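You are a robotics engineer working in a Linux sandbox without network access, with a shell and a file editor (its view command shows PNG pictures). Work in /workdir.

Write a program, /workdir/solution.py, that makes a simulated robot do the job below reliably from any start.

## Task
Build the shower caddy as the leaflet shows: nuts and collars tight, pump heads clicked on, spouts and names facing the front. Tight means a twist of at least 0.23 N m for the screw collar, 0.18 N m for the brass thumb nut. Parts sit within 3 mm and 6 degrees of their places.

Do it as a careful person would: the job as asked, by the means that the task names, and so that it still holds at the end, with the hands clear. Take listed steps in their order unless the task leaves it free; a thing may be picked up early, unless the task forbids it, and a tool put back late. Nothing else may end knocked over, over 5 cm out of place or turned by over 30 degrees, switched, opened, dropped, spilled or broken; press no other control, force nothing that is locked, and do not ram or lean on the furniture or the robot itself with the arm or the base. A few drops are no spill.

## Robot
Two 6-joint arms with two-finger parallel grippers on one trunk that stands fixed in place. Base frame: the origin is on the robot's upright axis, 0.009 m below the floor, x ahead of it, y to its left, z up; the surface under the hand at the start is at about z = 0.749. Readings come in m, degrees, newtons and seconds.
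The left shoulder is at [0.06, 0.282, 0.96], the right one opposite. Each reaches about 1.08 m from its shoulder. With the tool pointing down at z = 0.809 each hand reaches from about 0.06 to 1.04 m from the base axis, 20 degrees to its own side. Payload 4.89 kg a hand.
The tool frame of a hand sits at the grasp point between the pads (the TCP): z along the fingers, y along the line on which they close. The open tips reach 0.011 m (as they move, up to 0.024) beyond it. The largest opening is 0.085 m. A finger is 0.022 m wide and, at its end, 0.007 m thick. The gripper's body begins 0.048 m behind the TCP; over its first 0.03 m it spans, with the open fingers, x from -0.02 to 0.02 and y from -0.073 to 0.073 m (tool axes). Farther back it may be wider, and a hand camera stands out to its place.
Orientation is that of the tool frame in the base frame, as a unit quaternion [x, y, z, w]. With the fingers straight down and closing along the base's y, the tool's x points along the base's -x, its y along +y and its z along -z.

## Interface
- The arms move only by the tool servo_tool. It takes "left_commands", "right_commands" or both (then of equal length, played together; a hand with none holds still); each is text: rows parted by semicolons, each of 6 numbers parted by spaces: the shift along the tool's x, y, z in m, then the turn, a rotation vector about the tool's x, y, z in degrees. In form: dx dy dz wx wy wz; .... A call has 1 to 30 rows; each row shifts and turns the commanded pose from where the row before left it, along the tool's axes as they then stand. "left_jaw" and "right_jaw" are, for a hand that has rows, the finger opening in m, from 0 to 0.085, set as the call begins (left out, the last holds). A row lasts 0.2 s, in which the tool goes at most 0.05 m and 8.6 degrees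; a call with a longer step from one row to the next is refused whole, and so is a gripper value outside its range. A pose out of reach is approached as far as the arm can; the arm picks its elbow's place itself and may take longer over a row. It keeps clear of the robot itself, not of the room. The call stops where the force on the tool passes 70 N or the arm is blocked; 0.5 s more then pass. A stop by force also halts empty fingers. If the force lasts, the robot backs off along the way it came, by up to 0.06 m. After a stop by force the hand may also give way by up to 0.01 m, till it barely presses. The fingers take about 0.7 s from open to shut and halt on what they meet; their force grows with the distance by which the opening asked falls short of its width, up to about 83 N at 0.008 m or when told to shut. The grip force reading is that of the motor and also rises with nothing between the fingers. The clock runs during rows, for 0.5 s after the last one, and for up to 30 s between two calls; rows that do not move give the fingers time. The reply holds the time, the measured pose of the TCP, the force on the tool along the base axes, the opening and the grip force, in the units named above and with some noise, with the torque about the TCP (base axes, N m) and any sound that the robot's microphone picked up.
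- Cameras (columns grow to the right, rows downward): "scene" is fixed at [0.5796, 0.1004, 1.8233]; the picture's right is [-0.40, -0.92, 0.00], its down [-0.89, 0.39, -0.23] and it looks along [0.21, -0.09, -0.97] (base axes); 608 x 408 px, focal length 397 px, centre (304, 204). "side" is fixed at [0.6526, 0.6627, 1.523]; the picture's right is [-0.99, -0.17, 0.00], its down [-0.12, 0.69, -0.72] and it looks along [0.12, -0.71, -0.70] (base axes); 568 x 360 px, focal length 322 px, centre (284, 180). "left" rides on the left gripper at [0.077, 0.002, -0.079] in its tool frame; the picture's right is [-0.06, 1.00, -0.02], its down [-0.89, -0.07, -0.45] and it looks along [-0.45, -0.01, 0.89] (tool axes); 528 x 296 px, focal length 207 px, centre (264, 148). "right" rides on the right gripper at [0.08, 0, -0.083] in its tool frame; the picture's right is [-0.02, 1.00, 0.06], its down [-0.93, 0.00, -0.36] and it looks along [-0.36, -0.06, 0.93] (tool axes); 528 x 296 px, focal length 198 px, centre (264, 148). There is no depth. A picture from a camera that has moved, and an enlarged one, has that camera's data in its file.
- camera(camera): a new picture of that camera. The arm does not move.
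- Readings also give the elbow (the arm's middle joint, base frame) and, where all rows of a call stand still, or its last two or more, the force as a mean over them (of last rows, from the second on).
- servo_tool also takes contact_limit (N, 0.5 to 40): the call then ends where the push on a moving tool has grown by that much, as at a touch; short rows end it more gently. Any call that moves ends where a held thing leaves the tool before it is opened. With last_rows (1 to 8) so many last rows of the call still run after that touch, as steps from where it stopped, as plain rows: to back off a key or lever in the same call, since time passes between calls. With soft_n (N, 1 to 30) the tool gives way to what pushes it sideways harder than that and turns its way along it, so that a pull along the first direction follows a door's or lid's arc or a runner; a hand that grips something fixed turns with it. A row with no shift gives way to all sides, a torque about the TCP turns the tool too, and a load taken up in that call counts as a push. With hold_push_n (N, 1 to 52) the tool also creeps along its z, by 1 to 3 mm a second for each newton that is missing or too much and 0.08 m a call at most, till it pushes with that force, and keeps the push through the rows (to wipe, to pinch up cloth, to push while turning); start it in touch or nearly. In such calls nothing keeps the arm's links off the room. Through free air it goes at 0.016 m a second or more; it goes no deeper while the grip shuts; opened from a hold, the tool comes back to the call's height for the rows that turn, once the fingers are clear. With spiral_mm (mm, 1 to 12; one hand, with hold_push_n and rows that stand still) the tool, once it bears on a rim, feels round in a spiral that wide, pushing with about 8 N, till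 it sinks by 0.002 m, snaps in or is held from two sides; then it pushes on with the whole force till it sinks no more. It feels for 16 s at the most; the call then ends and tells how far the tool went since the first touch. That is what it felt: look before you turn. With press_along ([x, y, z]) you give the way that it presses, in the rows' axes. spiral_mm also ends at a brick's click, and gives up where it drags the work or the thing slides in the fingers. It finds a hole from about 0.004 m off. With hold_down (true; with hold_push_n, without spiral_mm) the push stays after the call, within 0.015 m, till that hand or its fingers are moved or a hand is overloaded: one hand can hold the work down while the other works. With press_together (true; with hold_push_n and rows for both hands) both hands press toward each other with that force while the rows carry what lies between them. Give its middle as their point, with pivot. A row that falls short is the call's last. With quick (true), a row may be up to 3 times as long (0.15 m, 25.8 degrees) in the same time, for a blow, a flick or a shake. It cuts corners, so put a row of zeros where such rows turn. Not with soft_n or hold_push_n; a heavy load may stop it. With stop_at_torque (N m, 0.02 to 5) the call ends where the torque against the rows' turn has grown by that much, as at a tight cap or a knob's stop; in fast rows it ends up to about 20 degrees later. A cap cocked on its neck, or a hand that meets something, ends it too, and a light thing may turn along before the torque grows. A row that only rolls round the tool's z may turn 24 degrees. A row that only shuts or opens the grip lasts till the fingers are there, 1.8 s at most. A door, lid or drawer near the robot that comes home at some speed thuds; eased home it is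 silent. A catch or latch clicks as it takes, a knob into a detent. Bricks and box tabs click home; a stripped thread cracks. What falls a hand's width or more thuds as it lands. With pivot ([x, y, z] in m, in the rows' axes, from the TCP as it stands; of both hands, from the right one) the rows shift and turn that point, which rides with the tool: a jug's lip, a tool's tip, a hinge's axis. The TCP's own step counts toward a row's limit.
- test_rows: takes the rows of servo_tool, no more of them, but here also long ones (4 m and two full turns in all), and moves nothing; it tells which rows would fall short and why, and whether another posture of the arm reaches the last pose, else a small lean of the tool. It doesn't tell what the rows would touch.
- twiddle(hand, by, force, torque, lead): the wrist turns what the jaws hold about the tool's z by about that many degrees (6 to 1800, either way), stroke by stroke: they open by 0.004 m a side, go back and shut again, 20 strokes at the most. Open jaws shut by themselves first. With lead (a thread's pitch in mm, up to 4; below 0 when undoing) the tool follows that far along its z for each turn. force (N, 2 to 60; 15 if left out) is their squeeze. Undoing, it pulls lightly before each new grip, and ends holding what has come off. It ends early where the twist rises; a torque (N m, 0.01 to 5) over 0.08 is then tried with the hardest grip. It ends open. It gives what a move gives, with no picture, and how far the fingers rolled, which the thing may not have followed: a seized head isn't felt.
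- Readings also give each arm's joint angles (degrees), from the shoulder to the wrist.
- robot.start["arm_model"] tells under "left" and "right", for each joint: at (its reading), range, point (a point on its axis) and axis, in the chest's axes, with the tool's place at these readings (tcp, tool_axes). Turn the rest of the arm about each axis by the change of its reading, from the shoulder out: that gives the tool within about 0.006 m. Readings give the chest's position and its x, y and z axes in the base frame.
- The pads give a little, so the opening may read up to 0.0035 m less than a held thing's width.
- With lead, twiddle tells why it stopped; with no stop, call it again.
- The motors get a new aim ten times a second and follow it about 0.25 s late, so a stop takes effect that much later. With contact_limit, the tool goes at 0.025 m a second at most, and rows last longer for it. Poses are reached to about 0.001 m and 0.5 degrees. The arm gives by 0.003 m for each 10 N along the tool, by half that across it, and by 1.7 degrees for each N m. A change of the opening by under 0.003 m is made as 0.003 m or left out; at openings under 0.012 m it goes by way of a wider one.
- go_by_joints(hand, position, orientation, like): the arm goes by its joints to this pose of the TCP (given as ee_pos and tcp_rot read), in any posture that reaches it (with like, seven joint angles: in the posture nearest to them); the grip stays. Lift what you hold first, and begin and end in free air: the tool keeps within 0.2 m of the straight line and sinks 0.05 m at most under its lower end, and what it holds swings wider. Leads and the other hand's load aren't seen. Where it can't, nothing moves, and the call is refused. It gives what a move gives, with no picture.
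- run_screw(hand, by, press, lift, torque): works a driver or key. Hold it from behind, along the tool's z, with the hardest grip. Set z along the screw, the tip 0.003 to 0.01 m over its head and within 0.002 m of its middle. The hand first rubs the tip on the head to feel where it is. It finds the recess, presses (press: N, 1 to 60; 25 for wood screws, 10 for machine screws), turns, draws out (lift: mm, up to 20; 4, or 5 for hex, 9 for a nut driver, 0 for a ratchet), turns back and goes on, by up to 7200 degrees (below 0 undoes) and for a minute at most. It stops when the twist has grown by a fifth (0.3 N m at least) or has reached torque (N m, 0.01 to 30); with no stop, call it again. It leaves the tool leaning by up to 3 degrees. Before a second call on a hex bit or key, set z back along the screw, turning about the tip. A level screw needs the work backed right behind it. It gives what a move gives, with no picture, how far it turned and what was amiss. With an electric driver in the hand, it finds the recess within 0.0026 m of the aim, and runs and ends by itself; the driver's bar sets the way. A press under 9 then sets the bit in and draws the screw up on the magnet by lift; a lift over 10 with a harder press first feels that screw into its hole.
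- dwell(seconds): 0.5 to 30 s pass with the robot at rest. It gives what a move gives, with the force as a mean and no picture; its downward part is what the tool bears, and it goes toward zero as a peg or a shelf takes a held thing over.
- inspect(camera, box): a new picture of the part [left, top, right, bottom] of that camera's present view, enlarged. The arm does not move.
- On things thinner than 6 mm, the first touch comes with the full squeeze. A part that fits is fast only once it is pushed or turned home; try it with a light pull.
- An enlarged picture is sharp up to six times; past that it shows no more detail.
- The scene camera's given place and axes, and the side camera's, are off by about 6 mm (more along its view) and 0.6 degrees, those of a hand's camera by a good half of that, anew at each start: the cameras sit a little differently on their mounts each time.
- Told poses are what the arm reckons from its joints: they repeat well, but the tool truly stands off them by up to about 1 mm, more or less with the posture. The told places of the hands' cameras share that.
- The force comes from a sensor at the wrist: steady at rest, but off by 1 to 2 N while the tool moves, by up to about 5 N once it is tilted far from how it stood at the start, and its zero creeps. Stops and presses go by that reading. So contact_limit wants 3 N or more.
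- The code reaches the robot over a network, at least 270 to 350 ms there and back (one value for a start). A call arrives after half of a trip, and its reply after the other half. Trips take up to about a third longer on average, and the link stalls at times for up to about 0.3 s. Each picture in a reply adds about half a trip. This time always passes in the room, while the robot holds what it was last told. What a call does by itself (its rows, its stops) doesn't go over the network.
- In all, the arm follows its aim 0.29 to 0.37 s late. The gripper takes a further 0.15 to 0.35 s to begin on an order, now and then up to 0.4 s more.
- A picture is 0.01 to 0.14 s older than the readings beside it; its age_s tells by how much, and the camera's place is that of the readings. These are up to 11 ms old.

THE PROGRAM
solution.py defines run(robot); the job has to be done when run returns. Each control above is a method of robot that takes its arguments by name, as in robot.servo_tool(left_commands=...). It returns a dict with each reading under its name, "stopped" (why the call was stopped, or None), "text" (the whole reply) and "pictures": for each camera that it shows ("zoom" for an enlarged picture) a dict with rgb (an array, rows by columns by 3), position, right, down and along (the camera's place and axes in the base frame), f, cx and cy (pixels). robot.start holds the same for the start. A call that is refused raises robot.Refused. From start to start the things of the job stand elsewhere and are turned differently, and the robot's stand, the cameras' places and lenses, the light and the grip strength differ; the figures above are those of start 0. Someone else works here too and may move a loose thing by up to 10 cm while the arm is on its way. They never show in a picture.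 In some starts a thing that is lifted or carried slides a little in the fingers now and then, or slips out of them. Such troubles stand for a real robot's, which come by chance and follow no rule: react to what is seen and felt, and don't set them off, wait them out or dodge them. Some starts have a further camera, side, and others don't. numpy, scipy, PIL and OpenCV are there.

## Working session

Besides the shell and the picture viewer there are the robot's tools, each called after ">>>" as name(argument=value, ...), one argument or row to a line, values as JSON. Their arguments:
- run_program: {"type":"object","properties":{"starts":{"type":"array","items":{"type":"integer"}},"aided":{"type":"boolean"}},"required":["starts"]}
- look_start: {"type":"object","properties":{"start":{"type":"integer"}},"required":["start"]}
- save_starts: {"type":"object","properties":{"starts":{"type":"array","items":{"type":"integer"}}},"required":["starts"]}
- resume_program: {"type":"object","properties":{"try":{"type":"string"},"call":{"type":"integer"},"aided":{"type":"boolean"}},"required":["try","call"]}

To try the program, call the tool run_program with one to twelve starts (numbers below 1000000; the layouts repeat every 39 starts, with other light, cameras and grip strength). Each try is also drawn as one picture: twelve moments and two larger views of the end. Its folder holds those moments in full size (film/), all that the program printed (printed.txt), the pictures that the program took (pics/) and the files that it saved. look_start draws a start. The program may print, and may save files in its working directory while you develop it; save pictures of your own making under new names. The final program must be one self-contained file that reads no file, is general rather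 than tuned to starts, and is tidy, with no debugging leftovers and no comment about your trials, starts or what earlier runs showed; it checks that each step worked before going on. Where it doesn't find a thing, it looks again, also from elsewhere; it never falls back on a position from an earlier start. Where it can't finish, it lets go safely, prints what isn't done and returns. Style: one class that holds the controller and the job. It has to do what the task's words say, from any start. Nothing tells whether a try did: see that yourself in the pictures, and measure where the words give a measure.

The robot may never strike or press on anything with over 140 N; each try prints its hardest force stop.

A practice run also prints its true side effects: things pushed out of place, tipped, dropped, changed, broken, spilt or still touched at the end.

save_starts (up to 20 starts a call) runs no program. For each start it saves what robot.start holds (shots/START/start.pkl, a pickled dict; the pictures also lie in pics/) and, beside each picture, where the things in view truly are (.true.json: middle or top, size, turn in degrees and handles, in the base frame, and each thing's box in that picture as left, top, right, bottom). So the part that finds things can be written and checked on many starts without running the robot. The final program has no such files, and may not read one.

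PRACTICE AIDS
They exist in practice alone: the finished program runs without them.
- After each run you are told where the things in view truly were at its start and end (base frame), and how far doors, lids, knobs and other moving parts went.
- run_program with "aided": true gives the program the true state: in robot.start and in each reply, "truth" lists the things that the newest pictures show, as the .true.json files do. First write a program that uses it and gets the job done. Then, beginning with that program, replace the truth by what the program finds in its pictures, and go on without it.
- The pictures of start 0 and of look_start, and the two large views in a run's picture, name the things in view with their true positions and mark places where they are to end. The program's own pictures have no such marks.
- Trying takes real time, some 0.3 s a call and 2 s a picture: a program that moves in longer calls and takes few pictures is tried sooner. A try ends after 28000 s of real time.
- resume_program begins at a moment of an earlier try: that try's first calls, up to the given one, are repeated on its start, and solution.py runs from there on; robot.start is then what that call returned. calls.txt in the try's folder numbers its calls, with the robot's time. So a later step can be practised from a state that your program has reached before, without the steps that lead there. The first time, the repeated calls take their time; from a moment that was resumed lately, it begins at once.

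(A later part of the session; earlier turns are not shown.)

```bash
cd /workdir && ls -la . src dev && wc -l src/*.py
```

```text
.:
total 140
drwxr-xr-x 10 agent agent  4096 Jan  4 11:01 .
drwxr-xr-x 22 root  root   4096 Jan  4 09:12 ..
drwxr-xr-x  2 agent agent  4096 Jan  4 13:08 __pycache__
drwxr-xr-x  3 agent agent  4096 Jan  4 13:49 dev
drwxr-xr-x  2 agent agent  4096 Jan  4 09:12 pics
drwxr-xr-x 39 agent agent  4096 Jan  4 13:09 runs
drwxr-xr-x 42 agent agent  4096 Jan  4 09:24 shots
-rw-r--r--  1 agent agent 92545 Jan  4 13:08 solution.py
drwxr-xr-x  2 agent agent  4096 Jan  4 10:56 src
drwxr-xr-x  3 agent agent  4096 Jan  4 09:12 start0
drwxr-xr-x  2 agent agent  4096 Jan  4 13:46 view

dev:
total 260
drwxr-xr-x  3 agent agent  4096 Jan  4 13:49 .
drwxr-xr-x 10 agent agent  4096 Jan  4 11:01 ..
-rw-r--r--  1 agent agent   765 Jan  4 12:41 a.py
-rw-r--r--  1 agent agent  1330 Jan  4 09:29 e1.py
-rw-r--r--  1 agent agent  2458 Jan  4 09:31 e2.py
-rw-r--r--  1 agent agent  1390 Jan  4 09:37 e3.py
-rw-r--r--  1 agent agent  1129 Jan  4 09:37 e3lib.py
-rw-r--r--  1 agent agent   692 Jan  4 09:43 e4.py
-rw-r--r--  1 agent agent  2003 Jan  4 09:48 e5.py
-rw-r--r--  1 agent agent  1914 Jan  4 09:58 e6.py
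-rw-r--r--  1 agent agent  1473 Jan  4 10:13 e7.py
-rw-r--r--  1 agent agent   686 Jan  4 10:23 e8.py
-rw-r--r--  1 agent agent  1289 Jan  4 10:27 e9.py
-rw-r--r--  1 agent agent   747 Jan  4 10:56 ed.py
-rw-r--r--  1 agent agent   985 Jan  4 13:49 fl.py
-rw-r--r--  1 agent agent   710 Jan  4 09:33 g1.py
-rw-r--r--  1 agent agent  1528 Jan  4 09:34 g2.py
-rw-r--r--  1 agent agent  2429 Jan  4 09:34 g3.py
-rw-r--r--  1 agent agent  1191 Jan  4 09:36 g4.py
-rw-r--r--  1 agent agent  6890 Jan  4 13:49 harness.py
-rw-r--r--  1 agent agent  2912 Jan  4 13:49 ld.py
-rwxr-xr-x  1 agent agent   330 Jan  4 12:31 lg.sh
-rw-r--r--  1 agent agent  3991 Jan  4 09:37 lib0.py
-rwxr-xr-x  1 agent agent   193 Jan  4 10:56 mk.sh
-rw-r--r--  1 agent agent   829 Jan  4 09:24 mont.py
-rw-r--r--  1 agent agent   740 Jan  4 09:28 ortho.py
-rwxr-xr-x  1 agent agent   330 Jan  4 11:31 ov.sh
-rw-r--r--  1 agent agent   462 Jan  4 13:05 p1.py
-rw-r--r--  1 agent agent   746 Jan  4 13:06 p2.py
-rw-r--r--  1 agent agent  3267 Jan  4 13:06 p3.py
-rw-r--r--  1 agent agent  1288 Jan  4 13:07 p4.py
-rw-r--r--  1 agent agent  3770 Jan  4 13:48 p5.py
-rw-r--r--  1 agent agent 16935 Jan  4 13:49 p6.py
-rw-r--r--  1 agent agent  2166 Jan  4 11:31 s1.py
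-rw-r--r--  1 agent agent  1891 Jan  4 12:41 s2.py
-rw-r--r--  1 agent agent  1048 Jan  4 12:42 s3.py
-rw-r--r--  1 agent agent   746 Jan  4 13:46 s4.py
-rw-r--r--  1 agent agent  1062 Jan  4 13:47 s5.py
-rw-r--r--  1 agent agent  1427 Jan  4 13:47 s6.py
-rw-r--r--  1 agent agent  2621 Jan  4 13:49 sim.py
drwxr-xr-x  2 agent agent  4096 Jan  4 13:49 src_019
-rw-r--r--  1 agent agent  1017 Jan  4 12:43 sum.py
-rw-r--r--  1 agent agent   477 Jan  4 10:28 t1.py
-rw-r--r--  1 agent agent  1158 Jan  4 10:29 t2.py
-rw-r--r--  1 agent agent  1689 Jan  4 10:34 t3.py
-rw-r--r--  1 agent agent  2739 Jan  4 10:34 t4.py
-rw-r--r--  1 agent agent   472 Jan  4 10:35 t5.py
-rw-r--r--  1 agent agent  1156 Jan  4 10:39 t6.py
-rw-r--r--  1 agent agent  1363 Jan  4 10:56 t7.py
-rw-r--r--  1 agent agent   210 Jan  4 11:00 t8.py
-rw-r--r--  1 agent agent   702 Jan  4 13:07 top.py
-rw-r--r--  1 agent agent   382 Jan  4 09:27 truth.py
-rw-r--r--  1 agent agent   674 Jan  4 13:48 u1.py
-rw-r--r--  1 agent agent   595 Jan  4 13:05 u2.py
-rw-r--r--  1 agent agent   605 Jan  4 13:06 u3.py
-rw-r--r--  1 agent agent   249 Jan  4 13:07 u4.py
-rw-r--r--  1 agent agent   537 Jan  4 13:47 u5.py
-rw-r--r--  1 agent agent  4864 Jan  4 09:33 vis.py
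-rw-r--r--  1 agent agent  1164 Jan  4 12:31 x1.py

src:
total 112
drwxr-xr-x  2 agent agent  4096 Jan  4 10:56 .
drwxr-xr-x 10 agent agent  4096 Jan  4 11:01 ..
-rw-r--r--  1 agent agent  8811 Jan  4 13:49 a_geometry.py
-rw-r--r--  1 agent agent  5573 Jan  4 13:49 b_parts.py
-rw-r--r--  1 agent agent 11715 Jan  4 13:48 c_vision.py
-rw-r--r--  1 agent agent  8294 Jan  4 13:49 d_plan.py
-rw-r--r--  1 agent agent 25456 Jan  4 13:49 e_look.py
-rw-r--r--  1 agent agent 24550 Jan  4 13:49 f_move.py
-rw-r--r--  1 agent agent  7254 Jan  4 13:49 g_job.py
  207 src/a_geometry.py
   90 src/b_parts.py
  228 src/c_vision.py
  169 src/d_plan.py
  444 src/e_look.py
  444 src/f_move.py
  141 src/g_job.py
 1723 total
```

```bash
cd /workdir && grep -n "resting(" src/*.py; cat dev/mk.sh; cat dev/harness.py
```

```text
src/e_look.py:117:    def resting(self, thing):
src/e_look.py:171:                   for pixel, reach in self.blobs(view, thing) for rest in self.resting(thing)]
src/e_look.py:337:                    score, pose = self.match(view, base, self.resting(base, False)[0], pixel, reach)
src/f_move.py:133:        for rest in (rest for rest in self.resting(thing) if apply(rest, thing.corners)[:, 2].min() < self.table + 1):
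#!/bin/bash
# dev build: solution.py = src + harness (+ optional extra line)
cd /workdir; cat src/*.py dev/harness.py > solution.py; echo "$1" >> solution.py; python3 -m py_compile solution.py


# ======================= dev harness
import time as _t, pickle as _p, os as _os, traceback as _tb
np.set_printoptions(precision=1, suppress=True, linewidth=200)
_log = open('log.txt', 'w', buffering=1); _S = Record(n=0, c=None, k=0, t0=_t.time()); _os.makedirs('ov', exist_ok=True)
def _say(*a): print('%6.1f #%d' % (_S.c.reading['time_s'], _S.n), *a, file=_log)
def _P(p): return '%s h%.1f t%.1f' % (p[:3, 3], heading(p), np.degrees(np.arccos(min(1, p[2, 2]))))
class _R:
    def __init__(s, r): s.r = r; s.start = r.start; s.Refused = r.Refused
    def __getattr__(s, name):
        def f(**k):
            r = getattr(s.r, name)(**k); _S.n += 1
            if name == 'servo_tool':
                h = 'left' if 'left_commands' in k else 'right'
                ex = [l.replace("; the commanded pose now lies on the row's line, as far along as the tool got", '')[:170] for l in r['text'].split('\n') if not l.startswith(('left_', 'right_', 'chest', 'time_s', 'left joints', 'right joints'))]
                print('%6.1f #%d   .' % (r['time_s'], _S.n), h[0], k[h + '_commands'].count(';') + 1, *[a[:5] + '=%.3g' % v for a, v in k.items() if not isinstance(v, (str, list))], 1000 * np.array(r[h + '_ee_pos']), 'F', np.array(r[h + '_contact_force']), 'T', *r[h + '_wrist_torque'], 'gap %.1f %.0f' % (1000 * r[h + '_finger_gap'], r[h + '_gripper_force']), 'e%.0f s%.0f' % tuple(r[h + '_joint angles'][3::3]), *ex, file=_log)
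            elif 'truth' in r: _S.truth = r['truth']
            return r
        return f
def _draw(view, items, tag):
    im = cv2.resize((255 * view.light[..., ::-1] ** .42).clip(0, 255).astype('u1'), None, fx=1.5, fy=1.5, interpolation=cv2.INTER_CUBIC) if not hasattr(view, 'im') else view.im
    for (shape, pose, others), c in items:
        for u in project(view, apply(pose, seen_edges(view, shape, pose, view.blockers + others, 6)[:, :3])): cv2.circle(im, tuple(np.round(((u + .5) * 1.5 - .5) * 16).astype(int)), 14, c, -1, cv2.LINE_AA, 4)
    cv2.putText(im, '%d %s' % (view.n, tag), (4, 42 if hasattr(view, 'im') else 20), 0, .7, (0, 255, 255), 2); view.im = im
    cv2.imwrite('ov/%04d.jpg' % view.n, im)
def _wrap(name, before=None, after=None):
    f = getattr(CaddyBuilder, name)
    def g(s, *a, **k):
        m = before(s, *a, **k) if before else None; r = None
        try: r = f(s, *a, **k); return r
        except Exception as e:
            if not hasattr(e, 'told'): e.told = 1; _say('!!!', name, repr(e)[:200])
            raise
        finally:
            if after: after(s, m, r, *a, **k)
    setattr(CaddyBuilder, name, g)
_refine = refine
def refine(*a, **k):
    r = _refine(*a, **k); _S.clear = r[0]; return r
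def _dump(s, tag): _p.dump({k: v for k, v in vars(s).items() if k not in ('robot', 'grasps', 'lens', 'reading') and (k != 'floor' or tag == 'first')} | ({'lens': s.lens} if tag == 'first' else {}) | {'reading': {k: v for k, v in s.reading.items() if k != 'pictures'}}, open('ov/%s.pkl' % tag, 'wb'))
def _fit(s, m, r, views, thing, *a, **k):
    mid = Z * 115 * s.scale if thing.name == 'pump' else thing.middle
    _say('fit', thing.name, thing.colour, '%.2f' % _S.clear, _P(thing.pose), 'moved', apply(thing.pose - m, mid), turn_between(m, thing.pose), [v.n for v in views])
    for view in views: _draw(view, [((thing.shape, thing.pose, s.screens(thing, thing.pose)), (0, 0, 255))], '%s %.2f' % (thing.name, _S.clear))
_wrap('fit', lambda s, v, t, *a, **k: t.pose, _fit)
def _cg(s, m, r, view, *a):
    if not s.held: return
    t = s.held.thing; _say('grip', t.name, '%.2f' % _S.clear, 'foot', (s.held.offset - m)[:3, 3], turn_between(m, s.held.offset)); _draw(view, [((t.shape, s.in_hand(), []), (0, 255, 0))], 'held %.2f' % _S.clear)
_wrap('check_grip', lambda s, *a: s.held.offset, _cg)
_wrap('close_up', None, lambda s, *a, **k: _dump(s, '%04d' % _S.n)); _wrap('develop', None, lambda s, m, r, *a: setattr(r, 'n', _S.n))
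_wrap('reach_for', lambda s, t, p: _say('HOVER', t.name, t.colour, _P(t.pose), p.hand, 'tilt', p.pick.tilt, 'closing', p.pick.closing, p.place.closing, 'at', p.pick.point, 'cost %.0f' % p.cost))
_wrap('install', lambda s, st: _say('== STEP', st.name, st.colour, st.place, 'real %.0f cpu %.0f' % (_t.time() - _S.t0, _t.process_time())))
def _fl(s, *a):
    _say('LOOK s=%.4f z=%.1f' % (s.scale, s.table), 'missing', [(t.name, t.colour) for g in s.missing() for t in g], ['%s %.2f' % (t.name, getattr(t, 'clear', 0)) for t in s.things if getattr(t, 'clear', 1) < .5]); _dump(s, 'first' if not _S.k else 'look%04d' % _S.n); _S.k += 1
_wrap('first_look', None, _fl); _wrap('review', lambda s, *a: _dump(s, 'pre%04d' % _S.n), _fl)
_wrap('base_move', None, lambda s, m, r: _say('BASE', _P(s.base.pose), '->', r and (_P(r[0]), r[2])))
_wrap('stroke_plan', None, lambda s, m, r, t: r and _say('SCREW', r[0], 'tilt', r[1].tilt, 'arc', 10 * len(r[2]) - 10))
_wrap('feel', None, lambda s, m, r, h, goal, *a, **k: _say('feel', r, (s.tool(h) - goal)[:3, 3]))
_wrap('seek', None, lambda s, m, r, seat: s.held and _say('SEEK', r, (s.in_hand() - seat)[:3, 3], turn_between(seat, s.in_hand())))
_wrap('examine', lambda s, t: t.pose, lambda s, m, r, t: _say('EXAM', t.name, '%.2f' % t.clear, _P(m), '->', _P(t.pose), any(t is o for o in s.things)))
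_wrap('stopover', None, lambda s, m, r, *a: r and _say('STOP', _P(r[0])))
_wrap('read_name', lambda s, v, t: t.pose, lambda s, m, r, v, t: _say('NAME', t.colour, m is not t.pose))
_wrap('twist', None, lambda s, m, r, h: _S.tw.append(r)); _S.tw = []
_wrap('tighten', lambda s, *a: _S.tw.clear(), lambda s, m, r, h, *a: _say('TIGHT', r, 'grip %.0f' % s.reading[h + '_gripper_force'], *_S.tw))
_wrap('find_caddy', lambda s, *a: s.base.pose, lambda s, m, r, *a: _say('FOLLOW', (s.base.pose - m)[:3, 3], turn_between(m, s.base.pose)))
CaddyBuilder.TRIES = 3
for _n in ('take', 'insert', 'screw', 'click_on', 'bring_base', 'put_down', 'build'): _wrap(_n)
def run(robot):
    c = _S.c = CaddyBuilder(_R(robot))
    if 'STEPS' in globals(): c.steps = [s for i, s in enumerate(c.steps) if i in STEPS]
    try: c.build()
    except Exception: print(_tb.format_exc()[-1200:])
    _say('END real %.0f cpu %.0f' % (_t.time() - _S.t0, _t.process_time())); _dump(c, 'end')
def resumed(robot, run, tag):
    """builder with the pickled state of an earlier run"""
    d = '/workdir/runs/' + run.replace('_', '_start') + '/ov/'; r = _R(robot); now = robot.start
    r.start = _p.load(open('/workdir/shots/%d/start.pkl' % (int(run.split('_')[1]) % 39), 'rb')); c = _S.c = CaddyBuilder(r)
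    vars(c).update(_p.load(open(d + 'first.pkl', 'rb'))); vars(c).update(_p.load(open(d + ('%04d' % tag if isinstance(tag, int) else tag) + '.pkl', 'rb'))); c.note(now); _S.k = 0
    for t in c.things: vars(t).update({k: v for k, v in vars(c.new_thing(t.name, t.colour)).items() if k not in ('pose', 'seat', 'checked', 'fast', 'astray') or not hasattr(t, k)})
    _dump(c, 'first'); return c
```

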